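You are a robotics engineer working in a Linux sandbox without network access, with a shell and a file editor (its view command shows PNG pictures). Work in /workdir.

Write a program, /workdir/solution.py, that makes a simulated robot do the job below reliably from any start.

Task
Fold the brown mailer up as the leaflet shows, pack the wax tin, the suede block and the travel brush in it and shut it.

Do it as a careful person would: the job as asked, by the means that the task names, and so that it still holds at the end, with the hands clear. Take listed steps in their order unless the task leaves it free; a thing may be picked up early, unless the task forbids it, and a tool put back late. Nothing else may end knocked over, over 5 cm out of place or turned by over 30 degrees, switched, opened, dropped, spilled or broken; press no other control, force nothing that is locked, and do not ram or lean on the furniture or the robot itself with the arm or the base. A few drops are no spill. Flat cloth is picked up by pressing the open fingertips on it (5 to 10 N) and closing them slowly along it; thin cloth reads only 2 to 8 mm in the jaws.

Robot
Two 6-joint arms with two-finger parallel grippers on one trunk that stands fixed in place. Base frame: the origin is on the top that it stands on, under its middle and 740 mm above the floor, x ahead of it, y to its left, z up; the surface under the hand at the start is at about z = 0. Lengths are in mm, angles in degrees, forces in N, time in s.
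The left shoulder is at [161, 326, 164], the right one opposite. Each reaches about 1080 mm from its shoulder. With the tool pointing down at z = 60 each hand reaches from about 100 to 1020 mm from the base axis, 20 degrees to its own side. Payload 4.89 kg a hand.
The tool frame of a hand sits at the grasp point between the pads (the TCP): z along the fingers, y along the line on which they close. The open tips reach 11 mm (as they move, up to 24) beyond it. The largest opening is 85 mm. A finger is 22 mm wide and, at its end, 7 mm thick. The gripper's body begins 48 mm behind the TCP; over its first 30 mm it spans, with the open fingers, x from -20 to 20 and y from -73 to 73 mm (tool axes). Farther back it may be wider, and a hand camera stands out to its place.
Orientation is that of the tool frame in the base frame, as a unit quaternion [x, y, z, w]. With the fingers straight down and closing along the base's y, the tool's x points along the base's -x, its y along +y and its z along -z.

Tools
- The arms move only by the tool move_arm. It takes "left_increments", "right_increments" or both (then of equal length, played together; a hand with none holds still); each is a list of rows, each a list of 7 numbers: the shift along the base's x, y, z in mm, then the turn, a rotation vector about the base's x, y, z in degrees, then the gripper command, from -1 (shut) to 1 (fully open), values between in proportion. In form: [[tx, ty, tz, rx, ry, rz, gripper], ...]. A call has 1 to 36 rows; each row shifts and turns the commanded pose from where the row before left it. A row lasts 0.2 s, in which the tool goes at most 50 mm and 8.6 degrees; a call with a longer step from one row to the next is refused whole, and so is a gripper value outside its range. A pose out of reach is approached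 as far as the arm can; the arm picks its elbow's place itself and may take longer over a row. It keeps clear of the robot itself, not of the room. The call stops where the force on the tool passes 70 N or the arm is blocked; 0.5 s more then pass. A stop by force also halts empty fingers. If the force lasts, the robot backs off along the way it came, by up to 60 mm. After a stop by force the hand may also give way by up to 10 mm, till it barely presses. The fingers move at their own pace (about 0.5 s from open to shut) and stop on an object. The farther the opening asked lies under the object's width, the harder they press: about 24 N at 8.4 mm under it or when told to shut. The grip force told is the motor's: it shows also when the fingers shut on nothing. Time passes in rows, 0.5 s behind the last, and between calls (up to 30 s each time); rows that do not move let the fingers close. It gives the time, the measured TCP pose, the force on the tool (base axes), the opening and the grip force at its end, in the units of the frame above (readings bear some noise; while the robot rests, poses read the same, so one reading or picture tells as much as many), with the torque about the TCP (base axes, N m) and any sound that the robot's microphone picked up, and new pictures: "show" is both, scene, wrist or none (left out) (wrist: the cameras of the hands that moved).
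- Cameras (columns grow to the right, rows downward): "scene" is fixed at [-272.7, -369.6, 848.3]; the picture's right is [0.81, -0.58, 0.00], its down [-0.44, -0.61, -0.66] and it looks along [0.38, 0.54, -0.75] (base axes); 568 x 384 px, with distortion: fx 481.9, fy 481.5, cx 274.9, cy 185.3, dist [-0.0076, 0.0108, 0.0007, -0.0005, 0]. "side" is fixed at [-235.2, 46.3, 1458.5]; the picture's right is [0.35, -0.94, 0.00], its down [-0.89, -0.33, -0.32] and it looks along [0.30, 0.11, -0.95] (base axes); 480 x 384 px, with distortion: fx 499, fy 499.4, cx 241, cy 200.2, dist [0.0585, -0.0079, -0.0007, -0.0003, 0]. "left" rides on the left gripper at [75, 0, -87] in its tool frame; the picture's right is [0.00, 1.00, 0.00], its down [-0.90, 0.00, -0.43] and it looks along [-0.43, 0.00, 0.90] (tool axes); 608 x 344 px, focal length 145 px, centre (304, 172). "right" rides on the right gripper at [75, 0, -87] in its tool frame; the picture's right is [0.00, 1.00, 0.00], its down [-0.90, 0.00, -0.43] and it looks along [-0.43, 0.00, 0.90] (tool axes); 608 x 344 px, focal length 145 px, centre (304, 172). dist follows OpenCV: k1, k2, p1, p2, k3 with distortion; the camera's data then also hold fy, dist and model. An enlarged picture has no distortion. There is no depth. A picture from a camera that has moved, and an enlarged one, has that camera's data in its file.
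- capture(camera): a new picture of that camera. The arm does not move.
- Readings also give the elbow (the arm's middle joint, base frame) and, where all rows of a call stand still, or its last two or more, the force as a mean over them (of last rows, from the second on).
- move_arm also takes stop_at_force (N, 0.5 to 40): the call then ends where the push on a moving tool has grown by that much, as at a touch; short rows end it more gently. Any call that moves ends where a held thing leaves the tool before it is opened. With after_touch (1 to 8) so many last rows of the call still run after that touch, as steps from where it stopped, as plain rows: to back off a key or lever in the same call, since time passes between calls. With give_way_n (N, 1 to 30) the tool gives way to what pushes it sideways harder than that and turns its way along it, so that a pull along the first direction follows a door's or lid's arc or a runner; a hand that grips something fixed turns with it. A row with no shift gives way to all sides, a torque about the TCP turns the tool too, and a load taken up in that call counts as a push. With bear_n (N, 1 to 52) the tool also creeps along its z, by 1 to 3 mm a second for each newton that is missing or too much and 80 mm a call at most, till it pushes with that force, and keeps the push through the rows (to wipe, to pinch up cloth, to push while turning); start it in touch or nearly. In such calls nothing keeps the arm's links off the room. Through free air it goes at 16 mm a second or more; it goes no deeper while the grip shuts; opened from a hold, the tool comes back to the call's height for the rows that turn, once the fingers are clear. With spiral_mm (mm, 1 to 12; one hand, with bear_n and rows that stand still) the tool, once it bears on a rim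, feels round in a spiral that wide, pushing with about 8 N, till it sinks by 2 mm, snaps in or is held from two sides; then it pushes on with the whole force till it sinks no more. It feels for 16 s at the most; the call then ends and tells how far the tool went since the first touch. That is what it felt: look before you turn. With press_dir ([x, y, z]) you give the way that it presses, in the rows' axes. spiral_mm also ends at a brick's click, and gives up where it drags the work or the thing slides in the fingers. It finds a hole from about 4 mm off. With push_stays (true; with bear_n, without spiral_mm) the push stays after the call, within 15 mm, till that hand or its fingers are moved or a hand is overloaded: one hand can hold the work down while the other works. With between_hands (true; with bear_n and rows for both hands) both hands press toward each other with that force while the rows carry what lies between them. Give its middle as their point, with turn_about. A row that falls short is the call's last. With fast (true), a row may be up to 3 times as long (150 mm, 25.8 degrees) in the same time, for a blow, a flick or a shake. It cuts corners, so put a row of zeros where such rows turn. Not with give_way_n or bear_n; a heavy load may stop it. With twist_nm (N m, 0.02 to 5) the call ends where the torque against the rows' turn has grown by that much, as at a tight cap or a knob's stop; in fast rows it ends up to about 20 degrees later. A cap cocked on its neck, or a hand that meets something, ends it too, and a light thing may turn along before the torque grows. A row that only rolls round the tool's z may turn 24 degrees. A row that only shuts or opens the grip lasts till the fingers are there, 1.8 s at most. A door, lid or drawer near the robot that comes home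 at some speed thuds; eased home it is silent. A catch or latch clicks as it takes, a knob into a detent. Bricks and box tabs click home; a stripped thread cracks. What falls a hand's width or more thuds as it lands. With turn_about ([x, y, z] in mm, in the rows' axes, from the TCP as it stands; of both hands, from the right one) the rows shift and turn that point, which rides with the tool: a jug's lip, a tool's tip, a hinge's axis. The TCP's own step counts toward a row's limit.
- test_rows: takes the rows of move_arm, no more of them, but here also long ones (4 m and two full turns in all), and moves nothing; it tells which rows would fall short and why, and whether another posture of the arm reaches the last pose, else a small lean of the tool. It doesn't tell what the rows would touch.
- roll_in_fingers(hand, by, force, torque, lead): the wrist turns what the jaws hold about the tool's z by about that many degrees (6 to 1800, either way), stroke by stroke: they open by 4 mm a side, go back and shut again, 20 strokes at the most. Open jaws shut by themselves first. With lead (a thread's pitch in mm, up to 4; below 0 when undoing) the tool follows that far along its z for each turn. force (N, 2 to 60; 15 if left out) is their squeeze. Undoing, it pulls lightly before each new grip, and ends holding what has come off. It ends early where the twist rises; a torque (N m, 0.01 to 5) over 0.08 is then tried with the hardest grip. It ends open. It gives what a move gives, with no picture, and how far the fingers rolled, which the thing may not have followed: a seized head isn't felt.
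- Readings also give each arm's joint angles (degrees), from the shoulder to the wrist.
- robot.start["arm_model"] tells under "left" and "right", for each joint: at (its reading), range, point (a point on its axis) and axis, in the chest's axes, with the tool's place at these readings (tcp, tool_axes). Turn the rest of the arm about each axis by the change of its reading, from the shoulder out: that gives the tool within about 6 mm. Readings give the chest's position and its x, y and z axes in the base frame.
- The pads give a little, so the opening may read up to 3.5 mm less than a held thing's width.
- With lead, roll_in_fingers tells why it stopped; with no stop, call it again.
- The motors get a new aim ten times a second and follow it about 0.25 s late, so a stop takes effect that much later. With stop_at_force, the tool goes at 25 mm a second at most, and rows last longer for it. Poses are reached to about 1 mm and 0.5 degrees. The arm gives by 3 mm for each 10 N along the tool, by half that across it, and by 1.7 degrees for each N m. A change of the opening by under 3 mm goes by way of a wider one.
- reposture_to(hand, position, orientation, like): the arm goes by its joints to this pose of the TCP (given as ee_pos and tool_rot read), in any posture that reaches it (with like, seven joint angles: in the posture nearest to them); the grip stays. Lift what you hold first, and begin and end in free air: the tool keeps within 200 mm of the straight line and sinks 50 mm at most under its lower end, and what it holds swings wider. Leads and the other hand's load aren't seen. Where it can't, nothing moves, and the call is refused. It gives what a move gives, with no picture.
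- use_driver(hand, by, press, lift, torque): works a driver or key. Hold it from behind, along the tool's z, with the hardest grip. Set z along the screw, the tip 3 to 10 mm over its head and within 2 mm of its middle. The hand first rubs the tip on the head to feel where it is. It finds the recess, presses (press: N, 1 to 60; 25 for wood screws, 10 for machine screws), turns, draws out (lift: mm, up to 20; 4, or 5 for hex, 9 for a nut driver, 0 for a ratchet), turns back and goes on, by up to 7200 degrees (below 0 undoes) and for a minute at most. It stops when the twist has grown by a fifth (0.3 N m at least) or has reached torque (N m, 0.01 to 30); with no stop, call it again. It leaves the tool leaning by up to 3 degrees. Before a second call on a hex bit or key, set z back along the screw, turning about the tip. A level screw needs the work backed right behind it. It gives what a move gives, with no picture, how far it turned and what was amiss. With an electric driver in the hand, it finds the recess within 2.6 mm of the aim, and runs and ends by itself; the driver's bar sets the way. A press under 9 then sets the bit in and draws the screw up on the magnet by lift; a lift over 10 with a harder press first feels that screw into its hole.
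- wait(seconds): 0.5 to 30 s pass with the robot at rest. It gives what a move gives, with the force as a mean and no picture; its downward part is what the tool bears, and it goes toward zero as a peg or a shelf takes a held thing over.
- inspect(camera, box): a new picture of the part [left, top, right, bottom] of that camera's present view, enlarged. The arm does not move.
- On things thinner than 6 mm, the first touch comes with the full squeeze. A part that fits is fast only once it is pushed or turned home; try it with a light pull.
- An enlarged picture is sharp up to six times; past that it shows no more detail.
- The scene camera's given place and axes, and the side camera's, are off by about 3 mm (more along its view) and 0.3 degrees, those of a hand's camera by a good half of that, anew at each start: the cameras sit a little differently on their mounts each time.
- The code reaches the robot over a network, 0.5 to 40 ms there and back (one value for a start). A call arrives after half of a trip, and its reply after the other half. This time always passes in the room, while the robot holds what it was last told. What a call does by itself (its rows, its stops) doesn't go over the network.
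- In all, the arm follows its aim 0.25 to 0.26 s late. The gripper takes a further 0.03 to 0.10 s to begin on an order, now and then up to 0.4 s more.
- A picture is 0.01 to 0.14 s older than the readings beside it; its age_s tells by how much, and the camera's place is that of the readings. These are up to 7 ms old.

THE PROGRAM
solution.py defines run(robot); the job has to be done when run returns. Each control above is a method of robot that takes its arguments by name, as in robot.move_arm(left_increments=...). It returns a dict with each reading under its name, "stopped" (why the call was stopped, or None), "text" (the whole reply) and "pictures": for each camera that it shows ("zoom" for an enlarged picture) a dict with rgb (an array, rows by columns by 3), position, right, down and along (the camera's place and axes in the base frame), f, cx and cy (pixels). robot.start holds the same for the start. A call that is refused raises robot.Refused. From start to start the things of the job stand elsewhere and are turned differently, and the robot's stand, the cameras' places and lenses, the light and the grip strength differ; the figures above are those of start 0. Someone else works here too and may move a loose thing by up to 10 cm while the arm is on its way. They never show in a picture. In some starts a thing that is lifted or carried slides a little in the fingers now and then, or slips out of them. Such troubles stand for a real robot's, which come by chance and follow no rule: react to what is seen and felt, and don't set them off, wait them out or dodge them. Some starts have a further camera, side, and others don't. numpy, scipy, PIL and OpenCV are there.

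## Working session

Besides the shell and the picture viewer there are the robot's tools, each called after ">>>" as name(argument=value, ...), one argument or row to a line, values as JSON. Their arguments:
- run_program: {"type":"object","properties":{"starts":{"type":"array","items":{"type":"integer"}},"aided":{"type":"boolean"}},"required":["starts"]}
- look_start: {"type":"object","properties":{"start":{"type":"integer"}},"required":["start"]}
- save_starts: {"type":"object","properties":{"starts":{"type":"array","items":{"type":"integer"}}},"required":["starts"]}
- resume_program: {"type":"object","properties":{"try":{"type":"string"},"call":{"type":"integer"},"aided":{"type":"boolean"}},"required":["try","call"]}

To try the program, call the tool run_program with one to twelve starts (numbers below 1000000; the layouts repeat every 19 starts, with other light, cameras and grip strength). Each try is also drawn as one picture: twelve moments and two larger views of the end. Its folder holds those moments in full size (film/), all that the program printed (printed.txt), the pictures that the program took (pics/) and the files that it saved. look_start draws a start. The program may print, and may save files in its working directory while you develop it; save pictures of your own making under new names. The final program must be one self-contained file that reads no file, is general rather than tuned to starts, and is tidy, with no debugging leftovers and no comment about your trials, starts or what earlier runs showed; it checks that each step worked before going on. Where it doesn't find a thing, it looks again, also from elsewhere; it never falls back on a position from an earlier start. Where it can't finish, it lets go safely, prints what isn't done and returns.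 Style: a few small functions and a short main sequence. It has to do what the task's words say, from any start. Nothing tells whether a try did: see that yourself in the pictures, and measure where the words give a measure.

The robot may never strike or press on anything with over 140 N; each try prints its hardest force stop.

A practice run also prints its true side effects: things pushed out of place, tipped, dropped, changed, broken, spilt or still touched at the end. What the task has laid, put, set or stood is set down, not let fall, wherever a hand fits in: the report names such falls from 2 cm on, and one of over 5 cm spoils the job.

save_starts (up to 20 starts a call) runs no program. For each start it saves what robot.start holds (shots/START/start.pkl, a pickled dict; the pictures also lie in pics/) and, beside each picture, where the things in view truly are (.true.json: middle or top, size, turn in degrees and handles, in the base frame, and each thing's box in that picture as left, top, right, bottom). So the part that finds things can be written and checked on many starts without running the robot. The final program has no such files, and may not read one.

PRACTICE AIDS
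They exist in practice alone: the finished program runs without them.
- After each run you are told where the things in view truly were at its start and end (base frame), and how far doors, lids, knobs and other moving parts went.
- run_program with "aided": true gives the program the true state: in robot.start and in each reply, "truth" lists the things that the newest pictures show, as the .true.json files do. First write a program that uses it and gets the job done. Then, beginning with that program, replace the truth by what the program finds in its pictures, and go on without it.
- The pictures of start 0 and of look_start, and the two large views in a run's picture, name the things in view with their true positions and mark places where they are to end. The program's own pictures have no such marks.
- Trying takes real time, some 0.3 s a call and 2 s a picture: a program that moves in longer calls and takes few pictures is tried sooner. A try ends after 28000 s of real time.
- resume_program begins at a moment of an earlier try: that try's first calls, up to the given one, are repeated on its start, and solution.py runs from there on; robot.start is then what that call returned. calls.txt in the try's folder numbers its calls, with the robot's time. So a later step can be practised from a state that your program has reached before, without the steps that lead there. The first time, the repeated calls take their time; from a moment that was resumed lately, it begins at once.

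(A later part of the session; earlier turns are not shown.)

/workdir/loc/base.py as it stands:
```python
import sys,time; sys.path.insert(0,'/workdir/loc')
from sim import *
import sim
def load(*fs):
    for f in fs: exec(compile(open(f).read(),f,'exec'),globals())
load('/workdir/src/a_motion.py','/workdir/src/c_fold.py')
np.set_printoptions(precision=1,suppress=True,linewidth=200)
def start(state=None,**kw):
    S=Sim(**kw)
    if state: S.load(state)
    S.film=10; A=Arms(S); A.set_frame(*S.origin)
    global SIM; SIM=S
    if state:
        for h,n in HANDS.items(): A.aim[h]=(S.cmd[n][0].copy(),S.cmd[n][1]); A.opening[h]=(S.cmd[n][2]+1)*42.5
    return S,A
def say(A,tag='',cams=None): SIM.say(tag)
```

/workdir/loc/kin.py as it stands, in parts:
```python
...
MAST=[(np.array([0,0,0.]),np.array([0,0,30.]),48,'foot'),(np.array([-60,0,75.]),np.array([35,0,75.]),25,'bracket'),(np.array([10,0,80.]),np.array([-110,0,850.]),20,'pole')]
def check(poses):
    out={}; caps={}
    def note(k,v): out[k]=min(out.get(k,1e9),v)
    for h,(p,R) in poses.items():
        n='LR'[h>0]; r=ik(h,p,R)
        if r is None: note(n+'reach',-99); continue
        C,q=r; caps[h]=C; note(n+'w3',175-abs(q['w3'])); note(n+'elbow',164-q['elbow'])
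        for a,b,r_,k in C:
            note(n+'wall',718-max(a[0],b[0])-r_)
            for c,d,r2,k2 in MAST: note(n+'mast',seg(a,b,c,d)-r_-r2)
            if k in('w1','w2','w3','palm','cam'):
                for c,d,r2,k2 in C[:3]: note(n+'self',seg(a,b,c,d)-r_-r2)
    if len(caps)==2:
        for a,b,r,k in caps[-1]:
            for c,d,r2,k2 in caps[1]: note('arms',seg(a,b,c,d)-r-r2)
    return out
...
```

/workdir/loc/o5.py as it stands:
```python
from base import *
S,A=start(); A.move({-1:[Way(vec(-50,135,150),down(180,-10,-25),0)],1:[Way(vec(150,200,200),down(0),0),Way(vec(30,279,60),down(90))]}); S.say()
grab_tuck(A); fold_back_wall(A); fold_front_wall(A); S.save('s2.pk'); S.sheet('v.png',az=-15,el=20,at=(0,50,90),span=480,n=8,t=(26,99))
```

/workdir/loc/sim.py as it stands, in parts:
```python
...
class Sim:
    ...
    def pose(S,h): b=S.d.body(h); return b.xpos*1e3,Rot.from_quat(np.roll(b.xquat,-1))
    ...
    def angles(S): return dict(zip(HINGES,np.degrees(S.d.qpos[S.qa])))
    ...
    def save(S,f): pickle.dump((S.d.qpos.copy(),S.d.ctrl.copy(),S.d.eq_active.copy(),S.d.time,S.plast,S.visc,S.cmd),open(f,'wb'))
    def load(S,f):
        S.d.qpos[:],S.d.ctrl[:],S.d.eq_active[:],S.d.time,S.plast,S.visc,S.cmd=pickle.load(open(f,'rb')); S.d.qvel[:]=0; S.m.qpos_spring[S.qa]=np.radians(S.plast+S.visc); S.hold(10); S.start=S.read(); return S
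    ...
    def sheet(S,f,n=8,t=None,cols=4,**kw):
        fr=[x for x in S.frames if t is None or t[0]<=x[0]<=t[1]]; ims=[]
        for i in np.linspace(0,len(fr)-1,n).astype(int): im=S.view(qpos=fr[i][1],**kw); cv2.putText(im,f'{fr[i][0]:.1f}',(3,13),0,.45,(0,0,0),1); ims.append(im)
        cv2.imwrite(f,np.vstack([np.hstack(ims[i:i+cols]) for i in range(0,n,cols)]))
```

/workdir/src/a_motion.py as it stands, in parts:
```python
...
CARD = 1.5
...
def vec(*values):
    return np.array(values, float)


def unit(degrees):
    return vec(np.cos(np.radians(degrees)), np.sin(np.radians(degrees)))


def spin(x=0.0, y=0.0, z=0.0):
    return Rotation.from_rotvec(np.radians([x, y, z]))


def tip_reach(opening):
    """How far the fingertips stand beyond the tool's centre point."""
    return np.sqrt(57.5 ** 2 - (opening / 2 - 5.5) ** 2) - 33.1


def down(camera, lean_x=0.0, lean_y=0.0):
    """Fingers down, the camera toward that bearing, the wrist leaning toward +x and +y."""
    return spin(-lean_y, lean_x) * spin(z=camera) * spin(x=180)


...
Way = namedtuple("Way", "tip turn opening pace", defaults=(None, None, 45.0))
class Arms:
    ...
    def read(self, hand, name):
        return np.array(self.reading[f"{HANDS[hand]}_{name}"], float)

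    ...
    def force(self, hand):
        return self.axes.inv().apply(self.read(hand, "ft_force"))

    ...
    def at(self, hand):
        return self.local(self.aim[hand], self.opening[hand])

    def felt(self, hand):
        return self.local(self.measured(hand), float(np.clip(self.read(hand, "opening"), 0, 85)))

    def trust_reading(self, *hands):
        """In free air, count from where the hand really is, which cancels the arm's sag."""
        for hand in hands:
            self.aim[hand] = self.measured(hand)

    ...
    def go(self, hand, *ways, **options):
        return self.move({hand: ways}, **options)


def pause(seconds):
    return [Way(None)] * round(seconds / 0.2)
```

View /workdir/start0/pics/000_scene.png

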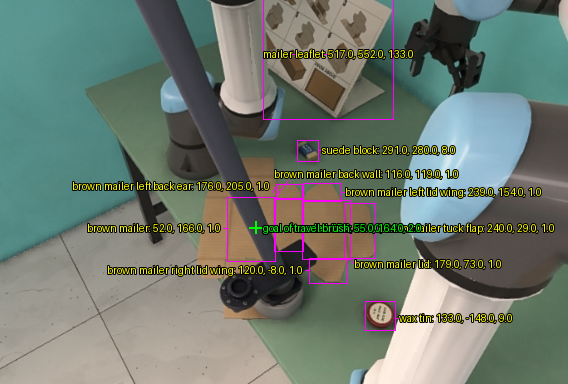

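```bash
cd /workdir; python3 -c "
import json
t=json.load(open('shots/10/pics/000_side.true.json'))
t=t.get('things',t) if isinstance(t,dict) else t
for x in t:
    if x['name'] in('brown mailer','wax tin','brown mailer left outer wall','brown mailer left inner wall','brown mailer lid','mailer leaflet') or 'goal' in x['name'] or 'inside' in x['name']: print(x)
print([x['name'] for x in t])
"; cat runs/013_start10/log.txt; cd loc; time python3 o5.py
```

```text
{'name': 'brown mailer', 'centre': [200.0, 42.0, 1.0], 'size': [171.0, 97.0, 2.0], 'yaw': -90.0, 'tilt': 0, 'foot_top_z': [0.0, 2.0], 'box': [230, 218, 267, 270]}
{'name': 'wax tin', 'centre': [120.0, -162.0, 9.0], 'size': [52.0, 52.0, 17.0], 'yaw': -101.0, 'tilt': 0, 'foot_top_z': [0.0, 17.0]}
{'name': 'brown mailer inside', 'top': [204.0, 42.0, 2.0], 'size': [132.0, 71.0], 'yaw': -90.0}
{'name': 'mailer leaflet', 'centre': [475.0, 472.0, 133.0], 'size': [420.0, 193.0, 265.0], 'yaw': -90.0, 'tilt': 0, 'foot_top_z': [0.0, 265.0], 'box': [211, 28, 326, 168]}
{'name': 'brown mailer lid', 'centre': [358.0, 42.0, 1.0], 'moves': 'turns', 'axis': [0.0, -1.0, 0.0], 'pivot': [310.0, 42.0, 1.0], 'now': -0.0, 'shut_open': [90.0, 0.0], 'box': [318, 219, 342, 247]}
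['brown mailer', 'wax tin', 'brown mailer inside', 'suede block', 'travel brush', 'mailer leaflet', 'brown mailer right lid wing', 'brown mailer tuck flap', 'brown mailer left lid wing', 'brown mailer lid', 'brown mailer right back ear', 'brown mailer left back ear', 'brown mailer back wall']
press t=9.9 [200 42 1 -90 0]  |l F[-1.  -2.5 29.8] e[ 1.6  1.6 10.9]
catch t=12.5  |l F[-1.8 -2.9 30.3] e[ 1.6  1.6 10.9] |r F[-0.4  5.6  0.9] e[-0.6  2.8  1.8]
up t=15.0 [200 42 1 -90 0] tuck=59 |l F[-0.4 -2.6 29.7] e[ 1.6  1.6 10.9] |r F[-1.7  4.2  4.6] e[-0.4  2.5  3.3]
tuck t=18.6 [200 42 1 -90 0] tuck=101 |l F[-1.5 -2.4 28.9] e[ 1.7  1.7 10.9] |r F[0.4 2.4 0.4] e[-0.8  1.1  0.4]
pinch t=25.5 [200 42 1 -90 0] tuck=58 |l F[-2.6 -2.6 29.6] e[ 1.8  1.7 10.9] |r F[-0.9 -1.3 -1.1] e[ 1.  -0.9 -0.9] o2.1
drag t=29.4 [242 -10 1 -90 0] tuck=58 |r F[0.7 1.1 2.5] e[ 0.6  0.9 -0.8] o2.1
press t=31.8 [242 -10 1 -90 0] tuck=58 |l F[-3.7 -2.4 27.7] e[-0.   0.7  8.6] |r F[-1.4 -0.2  3.5] e[ 0.6  1.2 -0.7] o2.1
A t=35.1 [242 -10 4 -90 3] tuck=12 front=4 lid=6 back=88 |l F[-2.8 -2.3 29.6] e[0.5 0.9 8.9] |r F[-3.6  1.  -0.8] e[1.7 1.  0.9] o2.1
B t=38.2 [243 -10 1 -90 0] tuck=27 back=29 |l F[-2.  -1.5 27.6] e[0.8 1.3 8.7] |r F[-0.7 -2.8 -1.3] e[ 1.  -0.9  0.4] o2.1
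C t=39.5 [241 -10 1 -90 0] tuck=48 lid=-42 back=55 |l F[-4.6 -4.7 30.7] e[ 0.4 -0.2  8.5] |r F[2.8 3.5 1.9] e[1.8 3.8 2. ] o2.1
D t=42.6 [242 -10 1 -90 0] tuck=6 beL=-75 lid=-74 back=165 beR=-75 |l F[-5.  -3.9 29.5] e[ 0.5 -0.   8.5] |r F[ 9.5 -0.9 24.2] e[1.1 1.2 9. ] o2.1
E t=44.9 [242 -10 1 -90 0] tuck=38 lid=-38 beL=-36 back=90 beR=-36 |l F[-3.9 -2.9 28.7] e[0.5 0.2 8.5] o2.1
free t=45.9 [242 -10 1 -90 0] tuck=38 beL=-36 back=82 lid=-36 beR=-36 |l F[-5.2 -3.5 29.7] e[0.6 0.3 8.6] o40.0
catch t=55.7  |l F[-1.2  0.3  4.5] e[ 0.3  1.5 11.5] STOP stopped in row 4 (right hand): the force on the tool passed its limit at 70 N (the readings are from after the stop); the commanded pose is now the measured one
up t=58.2 [242 -9 1 -90 0] back=82 beL=-35 lid=-36 beR=-35 tuck=38 |l F[-0.8  0.9  3.7] e[ 0.3  1.5 11.5]
front t=62.9 [242 -9 1 -89 0] back=82 beL=-35 beR=-35 lid=-36 |l F[-0.5  1.1  5.8] e[ 0.3  1.4 11.5]
free t=64.7 [242 -9 1 -89 0] back=82 beL=-35 lid=-36 beR=-35 tuck=38 |l F[-0.1  0.6  3.7] e[ 0.3  1.4 11.5]
 t=5.5 [240.0 -10.0 -0.0 -90.0 0]  | 
press t=8.3 [240.0 -10.0 0.1 -90.0 0]  | L.pad>lid:31
catch t=10.7 [240.0 -10.0 0.0 -90.0 0]  | L.pad>lid:31 R.pad>table:5 R.pad>tuck:2
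up t=13.2 [239.9 -10.0 0.1 -90.0 0] tuck=62 | R.pad>table:3 L.pad>lid:31 R.pad>tuck:3
tuck t=16.7 [239.9 -9.9 0.0 -90.0 0] tuck=100 | L.pad>lid:31 R.pad>tuck:1
pinch t=22.1 [239.9 -9.9 0.1 -90.0 0] tuck=58 | L.pad>lid:31 R.pad>tuck:11
press t=27.2 [239.9 -9.9 0.0 -90.0 0] tuck=58 | L.pad>lid:31 R.pad>tuck:10 L.pad>floor:32
A t=30.5 [239.7 -10.1 1.5 -90.2 2] back=88 lid=9 tuck=12 | L.pad>floor:32 R.pad>tuck:16
B t=33.4 [240.1 -9.9 0.0 -89.9 0] back=31 lid=-5 tuck=30 | L.pad>floor:32 R.pad>tuck:16
C t=34.7 [240.0 -9.9 0.0 -90.0 0] back=60 lid=-50 tuck=51 | L.pad>floor:32 R.pad>tuck:10
D t=37.6 [240.0 -9.9 -0.0 -90.0 0] back=173 lid=-83 tuck=6 beR=-85 beL=-85 | L.pad>floor:32 R.pad>tuck:11
E t=39.7 [240.0 -9.9 0.0 -90.0 0] back=92 lid=-41 tuck=39 beR=-42 beL=-42 | L.pad>floor:32 R.pad>tuck:10
free t=40.6 [240.0 -9.9 0.0 -90.0 0] back=94 lid=-48 tuck=38 beR=-42 beL=-42 | L.pad>floor:32 R.pad>tuck:10
catch t=49.8 [240.1 -9.9 -0.0 -90.0 0] back=93 lid=-48 tuck=38 beR=-42 beL=-42 | L.pad>floor:34 R.pad>table:5 R.pad>front:1
up t=52.3 [240.3 -9.9 -0.0 -89.8 0] front=61 back=93 lid=-48 tuck=38 beR=-42 beL=-42 | R.pad>table:3 L.pad>floor:34 R.pad>front:6
front t=57.0 [240.3 -9.9 -0.0 -89.8 0] front=170 back=93 lid=-48 tuck=38 feR=-75 beR=-42 feL=-75 beL=-42 | L.pad>floor:31 R.pad>front:6
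free t=58.7 [240.3 -9.9 -0.0 -89.8 0] front=94 back=93 lid=-48 tuck=38 feR=-37 beR=-42 feL=-37 beL=-42 | L.pad>floor:31 R.pad>front:4
real	0m15.658s
user	0m12.966s
sys	0m2.591s
```

```bash
cd /workdir; python3 -c "
import json,glob
L={}
for s in range(19):
    T={}
    for f in glob.glob(f'shots/{s}/pics/*.true.json'):
        t=json.load(open(f)); t=t.get('things',t) if isinstance(t,dict) else t
        T.update({x['name']:x for x in t})
    g=lambda n:(tuple(int(v) for v in T[n]['centre'][:2])+(int(T[n]['yaw']),)) if n in T else None
    L[s]={k:g(n) for k,n in dict(box='brown mailer',leaf='mailer leaflet',tin='wax tin',block='suede block',brush='travel brush').items()}
    print(s,*L[s].values())
json.dump(L,open('loc/layouts.json','w'))
"
```

```text
0 (52, 166, -126) (517, 552, -87) (133, -148, -144) (291, 280, -93) (379, -31, 124)
1 (132, 63, -86) (493, 354, -77) (81, -286, -180) (24, 269, 140) (289, -278, 122)
2 (178, -49, -85) None (40, -263, -80) (199, 252, -19) (308, -275, 135)
3 (203, 14, -86) (514, 441, -81) (69, -250, -54) (81, 182, 167) (217, -138, 168)
4 (142, 94, -98) (487, 505, -84) (285, -159, -108) (294, 257, -54) (129, -193, 142)
5 (108, 169, -99) (477, 597, -73) (139, -119, 87) (280, 325, 92) (302, -36, -74)
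6 (163, -5, -83) (452, 511, -88) (376, -193, -117) (61, 273, -143) (38, -258, -72)
7 (145, 49, -99) (500, 378, -103) (158, -215, 175) (83, 279, 0) (4, -167, 9)
8 (98, -184, -65) (521, 217, -77) (194, -340, -7) (241, 96, 160) (357, -335, 175)
9 (154, -21, -60) (487, 422, -104) (171, -174, 70) (160, 335, -14) (172, -293, 63)
10 (200, 42, -90) (475, 472, -90) (120, -162, -101) (181, 374, 127) (28, -180, -127)
11 (222, -91, 87) None (122, 287, 106) (248, -439, 70) (22, 124, 173)
12 (184, 44, -92) (445, 458, -94) (62, -213, 104) (199, 245, 164) (187, -145, 49)
13 (153, -58, -120) None (310, -226, 14) (115, 152, -87) (112, -213, 33)
14 (154, -6, 109) None (117, 281, -142) (189, -296, 42) (212, 389, 12)
15 (102, -136, 89) None (225, 109, -31) (264, -401, -141) (34, 151, -175)
16 (39, -176, 107) None (5, 141, 75) (179, -364, -18) (118, 247, -10)
17 (170, -51, -98) None (170, -331, -122) (19, 195, 42) (317, -308, 89)
18 (163, 87, -98) (459, 447, -94) (214, -307, 135) (220, 367, -56) (356, -197, -60)
```

View /workdir/v/side_all.png

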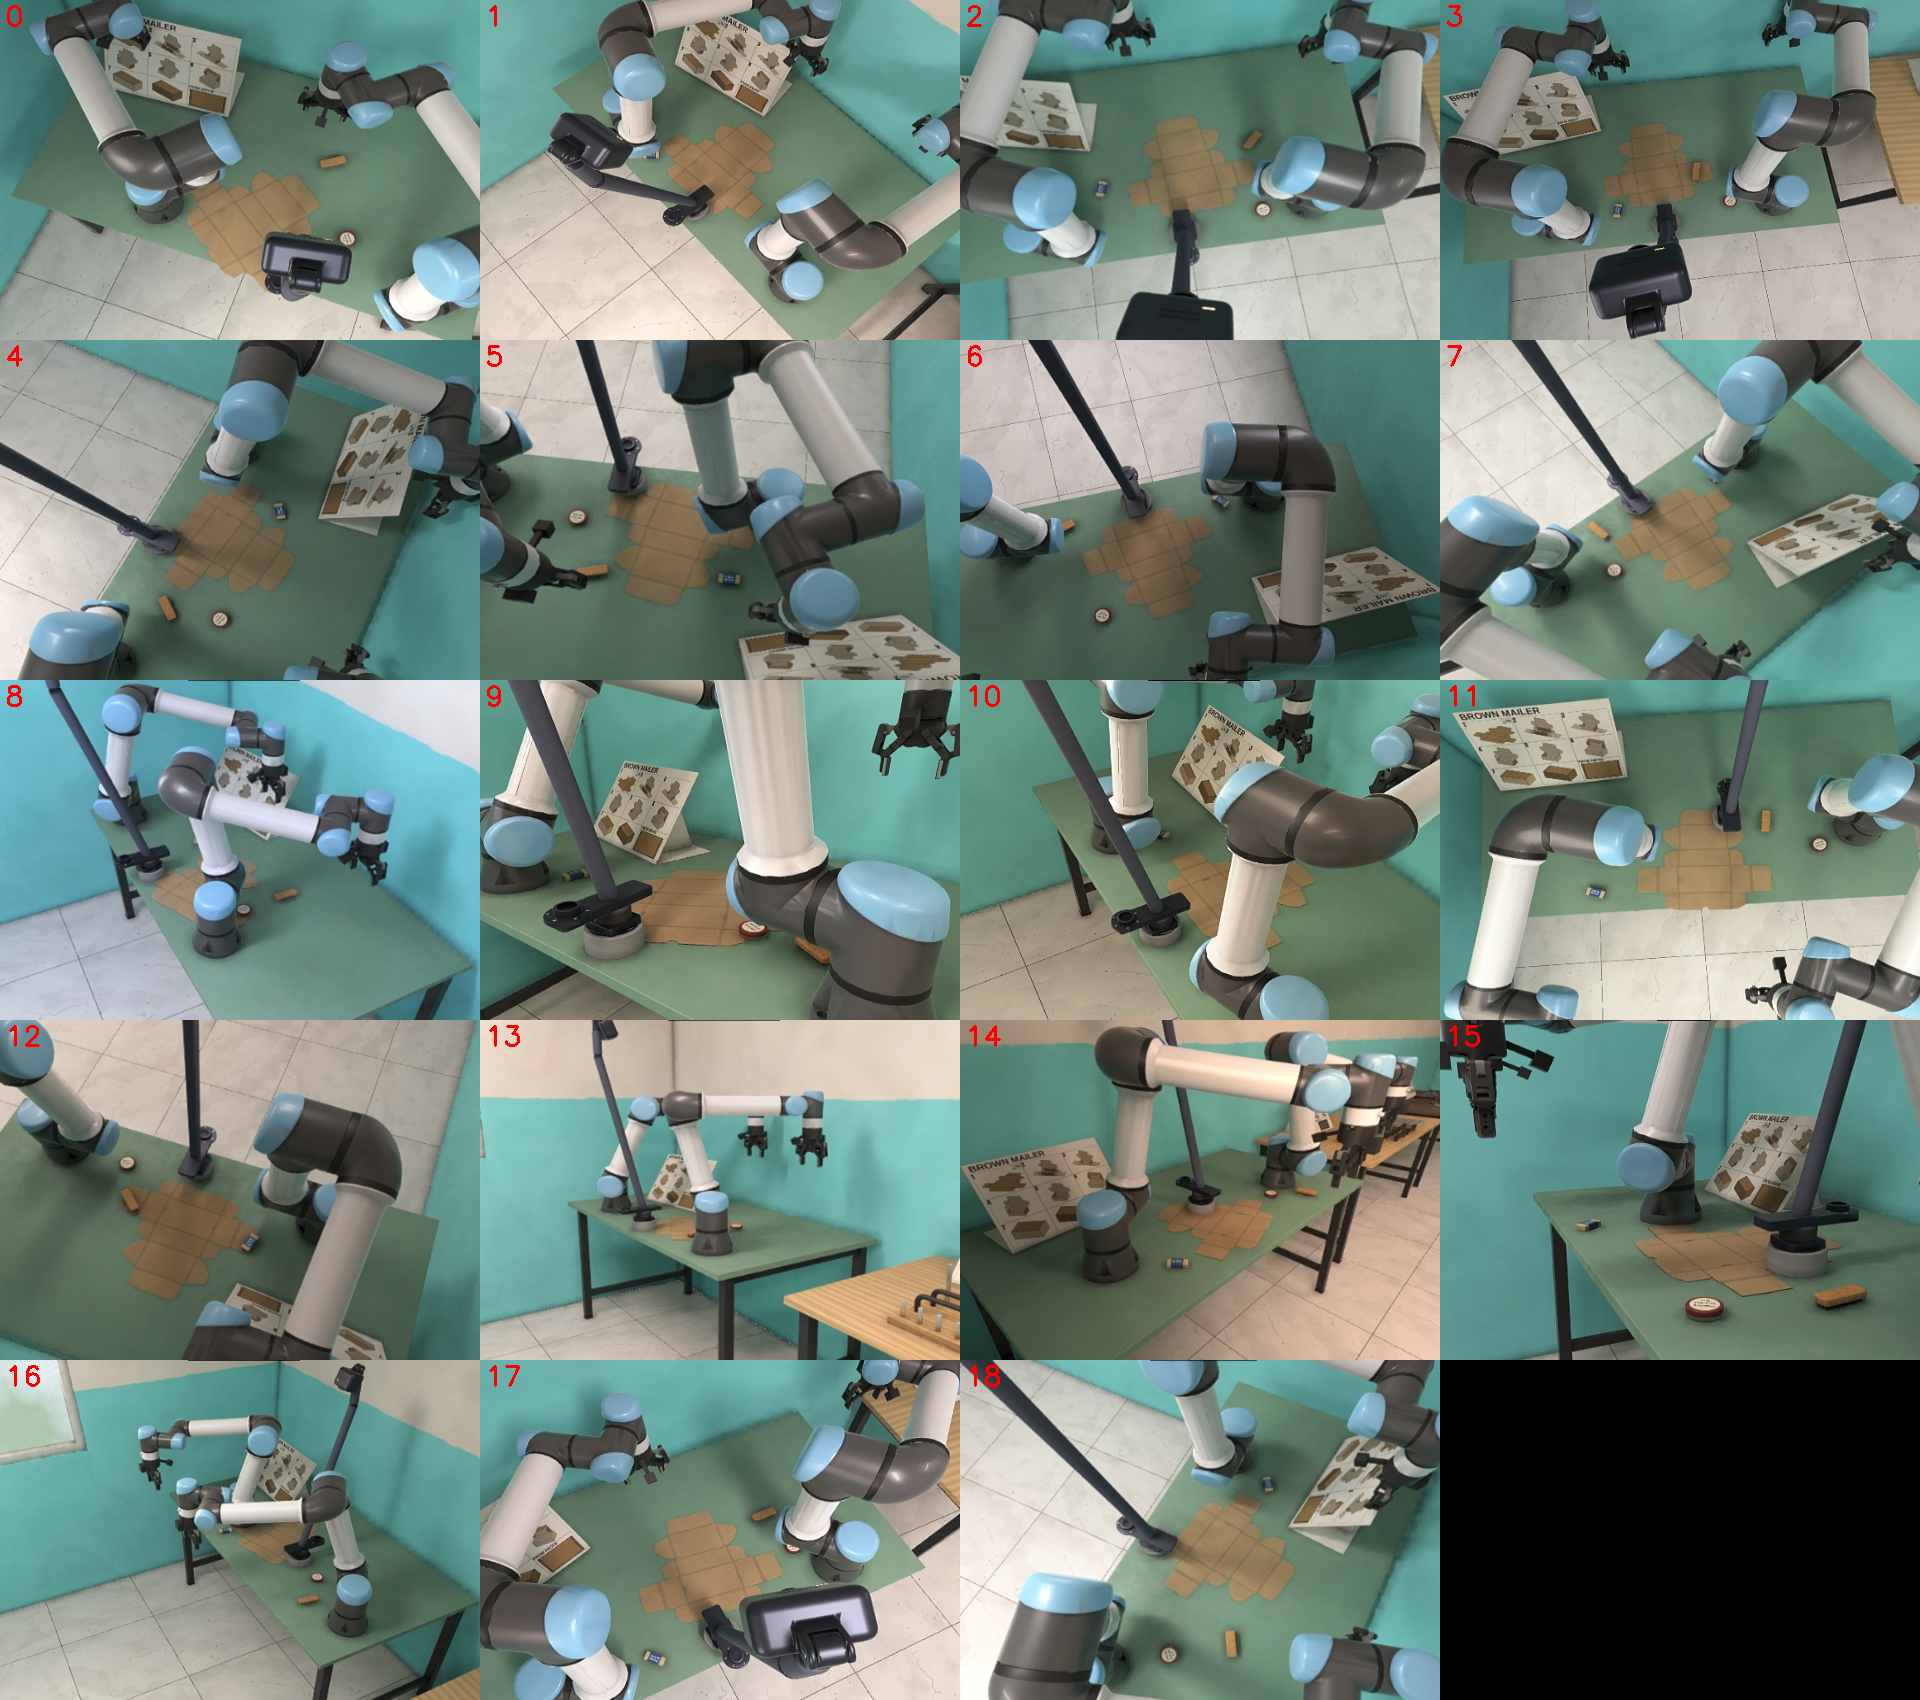

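```bash
cd /workdir; python3 - <<'E'
s=open('src/a_motion.py').read()
s=s.replace("return spin(-lean_y, lean_x) * spin(z=camera) * spin(x=180)","return spin(y=lean_x) * spin(x=-lean_y) * spin(z=camera) * spin(x=180)")
open('src/a_motion.py','w').write(s)
s=open('loc/kin.py').read()
s=s.replace("def check(poses):","""LEAF=[]
for cx,cy,a in((500,378,-103),(521,217,-77),(445,458,-94),(493,354,-77)):
    u=np.array([np.cos(np.radians(a)),np.sin(np.radians(a)),0]); b=np.array([-u[1],u[0],0])
    LEAF+=[np.array([cx,cy,0])+p*u+(-96+125*t)*b+[0,0,265*t] for p in np.linspace(-210,210,22) for t in np.linspace(0,1,14)]
LEAF=np.array(LEAF)
def far(a,b,P):
    e=b-a; s=np.clip((P-a)@e/(e@e),0,1)[:,None]; return np.linalg.norm(P-a-s*e,axis=1).min()
def check(poses):""").replace("            for c,d,r2,k2 in MAST","            if k in('w1','w2','w3','palm','cam'): note(n+'leaf',far(a,b,LEAF)-r_)\n            for c,d,r2,k2 in MAST")
open('loc/kin.py','w').write(s)
s=open('loc/base.py').read()
s=s.replace("load('/workdir/src/a_motion.py','/workdir/src/c_fold.py')","import glob\nload(*sorted(glob.glob('/workdir/src/[a-x]_*.py')))")
open('loc/base.py','w').write(s)
E
cat > src/c_fold.py <<'E'
HINGE_X, HINGE_Y, WALL, LID, TUCK = 83.3, 48.7, 61.7, 94.9, 56.2
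FINGER = 11.0


def outward(hand):
    return 90 - 90 * hand


def lowest(turn):
    """How far a corner of the shut fingertips lies under their middle."""
    return -min(turn.apply([[x, y, 0] for x in (-FINGER, FINGER) for y in (-7, 7)])[:, 2])


def press(arms, hand, xy, turn, newtons=32.0):
    """Pins the card under the shut fingertips."""
    level = CARD + lowest(turn)
    arms.go(hand, Way(vec(*xy, level + 4), turn, 0))
    arms.trust_reading(hand)
    arms.go(hand, Way(vec(*xy, level - 1), turn, pace=2.5), Way(vec(*xy, level - newtons / 3), pace=5))
    missing = newtons - arms.force(hand)[2]
    if abs(missing) > 5:
        arms.go(hand, Way(arms.at(hand).tip - [0, 0, missing / 3]))


def swing(hinge, out, radius, angles, back, up, pace):
    """Fingertip waypoints round a crease that lies on the table."""
    return [Way(vec(*(hinge + out * (radius * unit(a)[0] + back)), up + radius * unit(a)[1]), pace=pace) for a in angles]


def catch_edge(arms, hand, hinge, out, length, turn):
    """Creases a flat flap up by its edge with the fingers' side; returns the waypoints that get under it."""
    beside, level = hinge + out * (length + FINGER + 6), lowest(turn)
    arms.go(hand, Way(vec(*beside, level + 4), turn, 0))
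    arms.trust_reading(hand)
    arms.go(hand, Way(vec(*beside, level - 1.6), turn, pace=2))
    arms.go(hand, Way(vec(*(beside - 8.5 * out), level - 1.6), pace=3))
    edge = (arms.felt(hand).tip[:2] - hinge) @ out - length; say(arms, 'catch', ())
    arms.go(hand, *swing(hinge, out, length - 2.5, (3, 7, 12, *range(18, 61, 7)), edge, level - 0.8, 8)); say(arms, 'up')
    again = swing(hinge, out, length, range(18, 44, 5), edge - 2.5, 3 - length * unit(18)[1], 8)
    return [Way(vec(*beside, 0.75 * length)), Way(vec(*beside, 3 + level), pace=25), *again]


def chain(wall, lid, hand_angle, stretch=0.0, **rest):
    """The pinch on the tuck flap that gives the back wall and the lid's crease these angles."""
    y, z = vec(HINGE_Y, CARD / 2) + WALL * unit(wall) + (LID + stretch) * unit(wall + lid) + 28 * unit(hand_angle)
    return Way(vec(30, y, z), down(0, 0, 90 - hand_angle), **rest)


def along(way, distance, **changes):
    """The waypoint moved along its own fingers."""
    return way._replace(tip=way.tip + way.turn.apply([0, 0, distance]), **changes)


def blend(*corners, steps=4):
    """Evenly spaced values between tuples of numbers."""
    return [np.add(a, np.subtract(b, a) * k / steps) for a, b in zip(corners, corners[1:]) for k in range(1, steps + 1)]


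def grab_tuck(arms):
    hinge, out = vec(30, HINGE_Y + WALL + LID), vec(0, 1)
    press(arms, -1, (15, 135), down(180, -10, -25)); say(arms, 'press', ())
    arms.go(1, *catch_edge(arms, 1, hinge, out, TUCK, down(90)), Way(vec(30, hinge[1] + 6, 25), pace=10)); say(arms, 'tuck')
    grip = chain(0, 0, 58, opening=34)
    arms.go(1, Way(vec(30, 262, 35), pace=25), Way(vec(30, 270, 70)), along(grip, -42))
    arms.trust_reading(1)
    arms.go(1, grip._replace(pace=15), Way(None, opening=0), *pause(0.4)); say(arms, 'pinch', ())
    arms.go(-1, Way(vec(15, 135, 40)))


def fold_back_wall(arms):
    press(arms, -1, (-62, -30), down(-90, -15, -15)); say(arms, 'press')
    ways = lambda *corners: [chain(*angles, pace=25) for angles in blend(*corners)]
    arms.go(1, *ways((0, 0, 58, 0), (30, 0, 65, 2), (95, 0, 110, 4), (60, 0, 78, 3), (28, 0, 56, 2.5),
                     (60, -50, 60, 0), (110, -70, 75, 0), (153, -80, 90, 0))); say(arms, 'D')
    arms.go(1, *pause(7), *ways((153, -80, 90, 0), (90, -40, 90, 0)))
    arms.go(1, Way(None, opening=40), along(arms.at(1), -45, opening=40)); say(arms, 'free')
    arms.go(-1, Way(vec(-62, -30, 20)))


def fold_front_wall(arms):
    hinge, out = vec(66, -HINGE_Y), vec(0, -1)
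    press(arms, -1, (-35, 28), down(-90, -18, -3))
    arms.go(1, Way(vec(120, 0, 190), None, 0), Way(vec(66, -110, 90), down(-90)))
    start = catch_edge(arms, 1, hinge, out, 61.3, down(-90))
    arms.go(1, *start, *swing(hinge, out, 45, (*range(45, 151, 15), 155), FINGER, CARD, 12)); say(arms, 'front')
    arms.go(1, *pause(7), *swing(hinge, out, 45, (120, 90, 70), 16, 5, 25), Way(vec(66, -95, 90))); say(arms, 'free')


def hold_floor(arms, hand):
    """Pins the floor on that hand's side, from above the walls."""
    turn = down(outward(hand), 14 * hand)
    arms.go(hand, Way(vec(60 * hand, 0, 85), turn, 0))
    press(arms, hand, (42 * hand, 0), turn, 25)


def fold_ear(arms, hand, end):
    """Sweeps a front (-1) or back (1) ear nearly flat onto its wall, so that it springs back to square."""
    def way(angle, z=8.0, radius=28.0):
        (c, s), done = unit(angle), np.clip((angle - 30) / 100, 0, 1)
        out, into = radius * vec(c, s) + (FINGER * abs(s) + 7 * abs(c) + CARD / 2) * vec(s, -c)
        turn = down(outward(hand), hand * (5 + (1 - done) * 15 * (1 + end)), -18 * end * done)
        return Way(vec(hand * (HINGE_X + out), end * (HINGE_Y - into), z), turn, 0, 12)

    start = way(-18)
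    arms.go(hand, *(start._replace(tip=vec(150 * hand, start.tip[1], z), pace=45) for z in (80, 25)), start._replace(pace=25))
    arms.trust_reading(hand)
    arms.go(hand, *map(way, range(0, 170, 14))); say(arms, 'ear')
    arms.go(hand, *pause(2), *map(way, (140, 110, 75)), way(70, 80)._replace(pace=45)); say(arms, 'free')


def roll_side(arms, hand):
    """Raises a side wall and rolls its inner wall over and down, ending with both between the jaws."""
    def fork(x, z, lean, opening, y, pace=15):
        middle = vec(x, z) + opening / 2 * unit(-lean)
        return Way(vec(hand * middle[0], y, middle[1]), down(-90, hand * lean, 12), opening, pace)

    turn = down(outward(-hand), 0, 10)
    arms.go(hand, Way(vec(200 * hand, 30, 80), turn))
    catch_edge(arms, hand, vec(150 * hand, 30), vec(hand, 0), 63.3, turn)
    arms.go(hand, Way(vec(230 * hand, 30, 50)), fork(232, 45, 12, 0, 28, 45), fork(228, 6, 12, 0, 28, 25)); say(arms, 'under')
    path = ((228, 6, 12, 0, 28), (212, 8, 12, 0, 28), (175, 38, 18, 0, 20), (135, 66, 26, 0, 10), (100, 84, 34, 50, 0),
            (72, 84, 40, 50, 0), (50, 76, 40, 50, 0), (46, 63, 25, 46, 0), (53, 36, 10, 35, 0), (74, 24, 0, 14, 0))
    for a, b in zip(path, path[1:]):
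        arms.go(hand, fork(*b)); say(arms, 'roll')
    arms.go(hand, fork(83.5, 24, 0, 0, 0)); say(arms, 'pinch')
    arms.go(hand, fork(68.5, 24, 0, 30, 0), fork(68.5, 85, 0, 30, 0, 45)); say(arms, 'free')
E
cd loc; python3 o5.py | tail -6; cat > p1.py <<'E'
from base import *
S,A=start('s2.pk')
A.go(-1,Way(vec(-45,15,85)))
hold_floor(A,-1); fold_ear(A,1,-1); fold_ear(A,1,1)
hold_floor(A,1); A.go(-1,Way(vec(-60,0,85))); fold_ear(A,-1,1); fold_ear(A,-1,-1)
S.save('s3.pk')
E
python3 p1.py
```

```text
D t=36.3 [240.0 -9.9 0.0 -90.0 0] back=153 lid=-80 tuck=18 beR=-6 beL=-6 | L.pad>floor:33 R.pad>tuck:11 !Rleaf=11
free t=46.0 [240.0 -9.9 0.0 -90.0 0] back=86 lid=-49 tuck=39 | L.pad>floor:32 R.pad>tuck:11
catch t=55.9 [240.0 -9.9 -0.0 -89.9 0] back=86 lid=-49 tuck=39 | L.pad>floor:32 R.pad>table:5 R.pad>front:1
up t=58.4 [240.3 -9.9 -0.0 -89.8 0] front=61 back=86 lid=-49 tuck=39 | R.pad>table:3 L.pad>floor:33 R.pad>front:6
front t=62.9 [240.3 -9.9 -0.0 -89.8 0] front=153 back=86 lid=-49 tuck=39 feR=-6 feL=-6 | L.pad>floor:31 R.pad>front:3
free t=72.1 [240.3 -9.9 -0.0 -89.8 0] front=90 back=86 lid=-49 tuck=39 | L.pad>floor:31 R.pad>front:5
ear t=85.6 [249.8 31.7 -0.0 -78.2 0] front=92 back=86 lid=-49 tuck=39 feR=100 | L.pad>floor:31 L.coupler>front:11 R.follower>feR:48 R.spring>feR:26 R.spring>front:16
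free t=89.7 [249.7 31.8 -0.0 -78.3 0] front=90 back=86 lid=-49 tuck=39 feR=55 | L.pad>floor:17 L.coupler>front:4 R.spring>front:6 R.spring>feR:11
ear t=95.1 [249.7 31.8 -0.0 -78.3 0] front=92 back=86 lid=-49 tuck=39 feR=96 | L.pad>floor:11 R.spring>feR:2 L.coupler>front:1 !Relbow=3 !Rself=29
free t=99.2 [249.7 31.8 -0.0 -78.3 0] front=90 back=86 lid=-49 tuck=39 feR=56 | L.pad>floor:11 R.spring>feR:1 !Relbow=5 !Rself=38
ear t=110.3 [213.0 -90.6 -0.0 -80.7 0] front=90 back=85 lid=-49 tuck=39 feR=56 beL=33 wL=-50 | L.pad>floor:20 R.pad>feR:83 L.coupler>front:8 L.pad>wL:8 L.finger>beL:14 L.finger>wL:4 L.follower>beL:20 L.spring>wL:7 L.coupler>beL:16 L.finger>back:3 L.pad>table:3 L.finger>oL:2 !Lelbow=6 !Lself=43
free t=114.4 [213.0 -90.7 -0.0 -80.7 0] front=90 back=84 lid=-49 tuck=39 feR=56 beL=30 wL=-50 | 
ear t=119.6 [213.0 -90.7 -0.0 -80.7 0] front=90 back=85 lid=-49 tuck=39 feR=56 beL=34 wL=-50 | 
free t=123.7 [213.0 -90.7 -0.0 -80.7 0] front=90 back=84 lid=-49 tuck=39 feR=56 beL=30 wL=-50 | 
```

```bash
cd /workdir; python3 - <<'E'
s=open('src/c_fold.py').read()
a=s.index("def fold_ear"); b=s.index("def roll_side")
s=s[:a]+'''def fold_ear(arms, hand, end):
    """Sweeps a front (-1) or back (1) ear nearly flat onto its wall, so that it springs back to square."""
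    def way(out, into, z, lean_out, lean_in, pace=14):
        turn = down(outward(hand), hand * lean_out, -end * lean_in)
        return Way(vec(hand * (HINGE_X + out), end * (HINGE_Y - into), z), turn, 0, pace)

    under_wing = 20 * (end > 0)
    arms.go(hand, way(64, -5, 80, 6, 0, 45), way(64, -22, 22, 6 + under_wing / 3, 0, 30), way(34, -22, 22, 10 + under_wing, 0, 25))
    arms.trust_reading(hand)
    sweep = [way(30, 10, 22, 8 + under_wing, 0), way(16, 28, 18, 10, 5), way(-6, 34, 10, 6, 14), way(-21, 26, 8, 4, 18)]
    arms.go(hand, *sweep, way(-24, 15, 8, 4, 18, 6)); say(arms, 'ear')
    arms.go(hand, *pause(2), *sweep[:0:-1], way(30, 30, 80, 8, 0, 45)); say(arms, 'free')


'''+s[b:]
open('src/c_fold.py','w').write(s)
E
cd loc; python3 p1.py
```

```text
ear t=85.2 [244.5 0.1 -0.0 -88.9 0] front=70 back=86 lid=-49 tuck=39 feR=168 | L.pad>floor:31 R.finger>feR:7 L.coupler>front:5 R.pad>feR:23 R.spring>feR:26 R.follower>feR:6 !Relbow=8
free t=89.1 [244.5 0.1 -0.0 -88.9 0] front=83 back=86 lid=-49 tuck=39 feR=95 | L.pad>floor:10 R.finger>feR:2
ear t=94.1 [244.5 0.1 -0.0 -88.9 0] front=78 back=73 lid=-50 tuck=39 feR=127 beR=147 | L.pad>floor:10 R.finger>beR:2 R.pad>beR:1 R.spring>feR:8 R.follower>feR:1 R.coupler>feR:5 !Relbow=7 !Rself=54
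free t=98.0 [244.5 0.1 -0.0 -88.9 0] front=82 back=78 lid=-50 tuck=39 feR=95 beR=83 | L.pad>floor:10 R.coupler>feR:3 R.finger>beR:2 R.follower>feR:1 R.pad>beR:1
ear t=108.7 [238.2 -2.2 -0.0 -93.5 0] front=93 back=68 lid=-50 tuck=39 feR=103 beR=83 beL=163 wL=57 | L.pad>floor:16 R.spring>feR:57 L.coupler>front:11 R.follower>feR:6 L.finger>beL:6 L.driver>wL:4 L.pad>beL:2
free t=112.6 [236.0 -1.8 -0.0 -92.8 0] front=93 back=72 lid=-50 tuck=39 feR=103 beR=83 beL=93 wL=57 | R.spring>feR:21 R.follower>feR:6 L.finger>beL:1 L.pad>beL:1 L.coupler>front:8
ear t=117.2 [237.9 -22.5 -0.0 -94.8 0] front=68 back=73 lid=-50 tuck=39 feR=95 beR=83 feL=161 beL=109 wL=57 | R.spring>feR:18 R.follower>feR:7 L.finger>feL:12 L.pad>feL:11 R.pad>floor:14 L.spring>feL:29 L.coupler>beL:1
free t=121.1 [237.8 -22.5 -0.0 -94.8 0] front=78 back=72 lid=-50 tuck=39 feR=95 beR=83 feL=91 beL=93 wL=57 | R.pad>floor:6 L.finger>feL:2 L.coupler>beL:1 L.follower>beL:1 L.pad>feL:1
```

```bash
cd /workdir/loc; cat > prof.py <<'E'
from base import *
S,A=start()
for o in(0,30,50,85):
    A.go(1,Way(vec(0,0,200),down(0),o),*pause(1)); m,d=S.m,S.d; p,R=S.pose('right'); out=[]
    for g in range(m.ngeom):
        n=m.geom(g).name
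        if n.startswith('righta') and m.geom_type[g]==7:
            k=m.geom_dataid[g]; V=m.mesh_vert[m.mesh_vertadr[k]:m.mesh_vertadr[k]+m.mesh_vertnum[k]]@d.geom_xmat[g].reshape(3,3).T+d.geom_xpos[g]
            V=R.inv().apply(V*1e3-p); h=tip_reach(o)-V[:,2]; out.append(f"{n[7:]}: h{h.min():.0f}-{h.max():.0f} y{V[:,1].min():.0f}..{V[:,1].max():.0f}(@{h[V[:,1].argmax()]:.0f}) x{V[:,0].max():.0f}")
    print(o,' | '.join(out))
E
python3 prof.py; cat > p1.py <<'E'
from base import *
S,A=start('s2.pk')
A.go(-1,Way(vec(-45,15,85)))
hold_floor(A,-1); S.say(); S.frames=[]; fold_ear(A,1,-1); S.sheet('v.png',az=-40,el=25,at=(70,-30,50),span=260,n=8,t=(S.frames[0][0]+1.5,S.frames[0][0]+6))
E
python3 p1.py
```

```text
0 driver: h83-113 y25..61(@90) x20 | coupler: h45-93 y20..61(@90) x7 | spring: h39-107 y2..19(@104) x20 | follower: h37-56 y1..31(@54) x14 | finger: h0-38 y1..14(@38) x11
30 driver: h89-113 y25..65(@94) x20 | coupler: h45-101 y35..66(@94) x7 | spring: h39-107 y7..29(@44) x20 | follower: h37-56 y17..46(@54) x14 | finger: h0-38 y16..30(@38) x11
50 driver: h92-110 y25..67(@98) x20 | coupler: h45-104 y45..68(@98) x7 | spring: h39-104 y7..39(@45) x20 | follower: h37-56 y26..56(@54) x14 | finger: h0-38 y26..39(@38) x11
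85 driver: h89-103 y26..67(@100) x20 | coupler: h45-104 y57..74(@53) x7 | spring: h39-94 y8..55(@46) x20 | follower: h37-56 y43..73(@48) x14 | finger: h-0-38 y43..56(@38) x11
 t=78.6 [240.3 -9.9 -0.0 -89.8 0] front=90 back=86 lid=-49 tuck=39 | L.pad>floor:31
ear t=85.2 [244.5 0.1 -0.0 -88.9 0] front=70 back=86 lid=-49 tuck=39 feR=168 | L.pad>floor:30 R.finger>feR:7 L.coupler>front:5 R.pad>feR:23 R.spring>feR:26 R.follower>feR:6 !Relbow=8
free t=89.1 [244.5 0.1 -0.0 -88.9 0] front=83 back=86 lid=-49 tuck=39 feR=95 | L.pad>floor:10 R.finger>feR:2
```

View /workdir/loc/v.png

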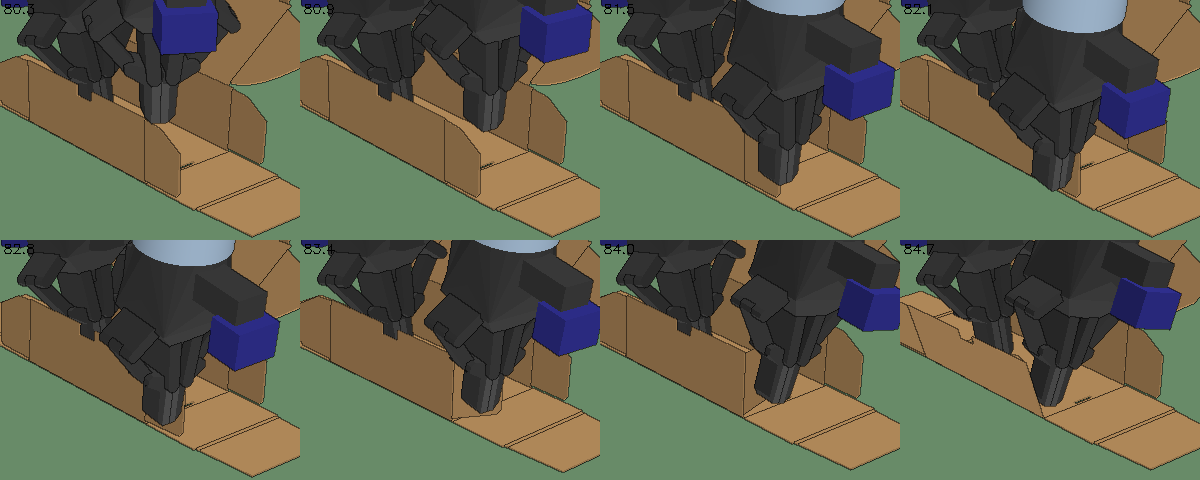

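```bash
cd /workdir; python3 - <<'E'
s=open('src/c_fold.py').read()
a=s.index("def fold_ear"); b=s.index("def roll_side")
s=s[:a]+'''def fold_ear(arms, hand, end):
    """Sweeps a front (-1) or back (1) ear nearly flat onto its wall, so that it springs back to square."""
    def way(out, into, z, lean_out, lean_y, swivel=0, pace=14):
        turn = down(-90 + hand * swivel, hand * lean_out, lean_y)
        return Way(vec(hand * (HINGE_X + out), end * (HINGE_Y - into), z), turn, 0, pace)

    if end > 0:
        start = [way(64, 10, 85, 6, 0, 90, 45), way(64, -20, 27, 12, 4, 90, 30), way(34, -20, 27, 28, 6, 90, 25)]
        sweep = [way(30, 10, 27, 26, 4, 90), way(14, 30, 27, 14, 0, 45)]
    else:
        start = [way(28, -22, 85, 6, 6, 0, 45), way(28, -22, 27, 6, 6, 0, 30)]
        sweep = [way(27, 12, 27, 10, 8), way(12, 30, 27, 12, 8)]
    sweep += [way(-8, 33, 27, 10, 4 - 8 * end), way(-23, 23, 27, 5, -16 * end)]
    arms.go(hand, *start)
    arms.trust_reading(hand)
    arms.go(hand, *sweep, way(-26, 21, 12, 4, -16 * end, 0, 8), way(-27, 16, 12, 4, -16 * end, 0, 4)); say(arms, 'ear')
    arms.go(hand, *pause(2), *sweep[:1:-1], way(16, 30, 27, 12, 4), way(30, 36, 85, 8, 0, 0, 45)); say(arms, 'free')


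'''+s[b:]
open('src/c_fold.py','w').write(s)
E
cd loc; cat > p1.py <<'E'
from base import *
S,A=start('s2.pk')
A.go(-1,Way(vec(-45,15,85)))
hold_floor(A,-1); fold_ear(A,1,-1); fold_ear(A,1,1)
hold_floor(A,1); A.go(-1,Way(vec(-60,0,85))); fold_ear(A,-1,1); fold_ear(A,-1,-1)
S.save('s3.pk')
E
python3 p1.py
```

```text
ear t=83.0 [261.9 1.4 -0.0 -73.1 0] front=90 back=86 lid=-49 tuck=39 feR=17 | L.pad>floor:31 R.finger>feR:13 L.coupler>front:10 R.finger>front:16 R.follower>front:9 R.spring>front:53
free t=87.1 [262.6 1.3 -0.0 -72.2 0] front=90 back=86 lid=-49 tuck=39 feR=17 | L.pad>floor:34 R.finger>front:13 R.spring>front:52 L.coupler>front:8 R.spring>feR:11 R.follower>front:5
ear t=95.9 [262.5 1.3 -0.0 -72.2 0] front=95 back=86 lid=-49 tuck=39 feR=16 | L.pad>floor:22 R.finger>feR:1 R.pad>feR:0 R.follower>feR:10 R.spring>front:51 R.follower>front:7 L.coupler>front:14
free t=100.0 [262.5 1.3 -0.0 -72.1 0] front=89 back=86 lid=-49 tuck=39 feR=16 | L.pad>floor:20 L.coupler>front:15 R.spring>front:50 R.follower>front:11 R.follower>feR:2 R.finger>feR:1
ear t=114.8 [261.1 -0.2 0.0 -71.7 0] front=93 back=40 lid=-50 tuck=39 feR=16 | L.pad>floor:13 R.pad>front:43 L.finger>wL:1 L.pad>beL:36 L.finger>beL:1
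free t=118.9 [261.1 -0.2 0.0 -71.7 0] front=93 back=38 lid=-50 tuck=39 feR=16 | R.pad>front:20
ear t=123.3 [256.8 0.5 0.0 -69.1 0] front=94 back=37 lid=-50 tuck=39 feR=16 feL=171 | R.pad>front:22 L.pad>feL:2 L.finger>feL:10
free t=127.4 [255.2 0.7 0.0 -68.2 0] front=94 back=36 lid=-50 tuck=39 feR=16 feL=141 | R.pad>front:23 L.finger>feL:2
```

```bash
cd /workdir/loc; cat > p2.py <<'E'
from base import *
S,A=start('s2.pk')
A.go(-1,Way(vec(-45,15,85)))
hold_floor(A,-1); S.say(); S.frames=[]; fold_ear(A,1,-1); S.sheet('v.png',az=-10,el=12,at=(90,-40,45),span=200,n=8,t=(S.frames[0][0]+1,S.frames[0][0]+3.3))
E
python3 p2.py
```

```text
 t=78.6 [240.3 -9.9 -0.0 -89.8 0] front=90 back=86 lid=-49 tuck=39 | L.pad>floor:31
ear t=83.0 [261.9 1.4 -0.0 -73.1 0] front=90 back=86 lid=-49 tuck=39 feR=17 | L.pad>floor:27 R.finger>feR:13 L.coupler>front:10 R.finger>front:16 R.follower>front:9 R.spring>front:53
free t=87.1 [262.6 1.3 -0.0 -72.2 0] front=90 back=86 lid=-49 tuck=39 feR=17 | L.pad>floor:34 R.finger>front:13 R.spring>front:52 L.coupler>front:8 R.spring>feR:11 R.follower>front:5
```

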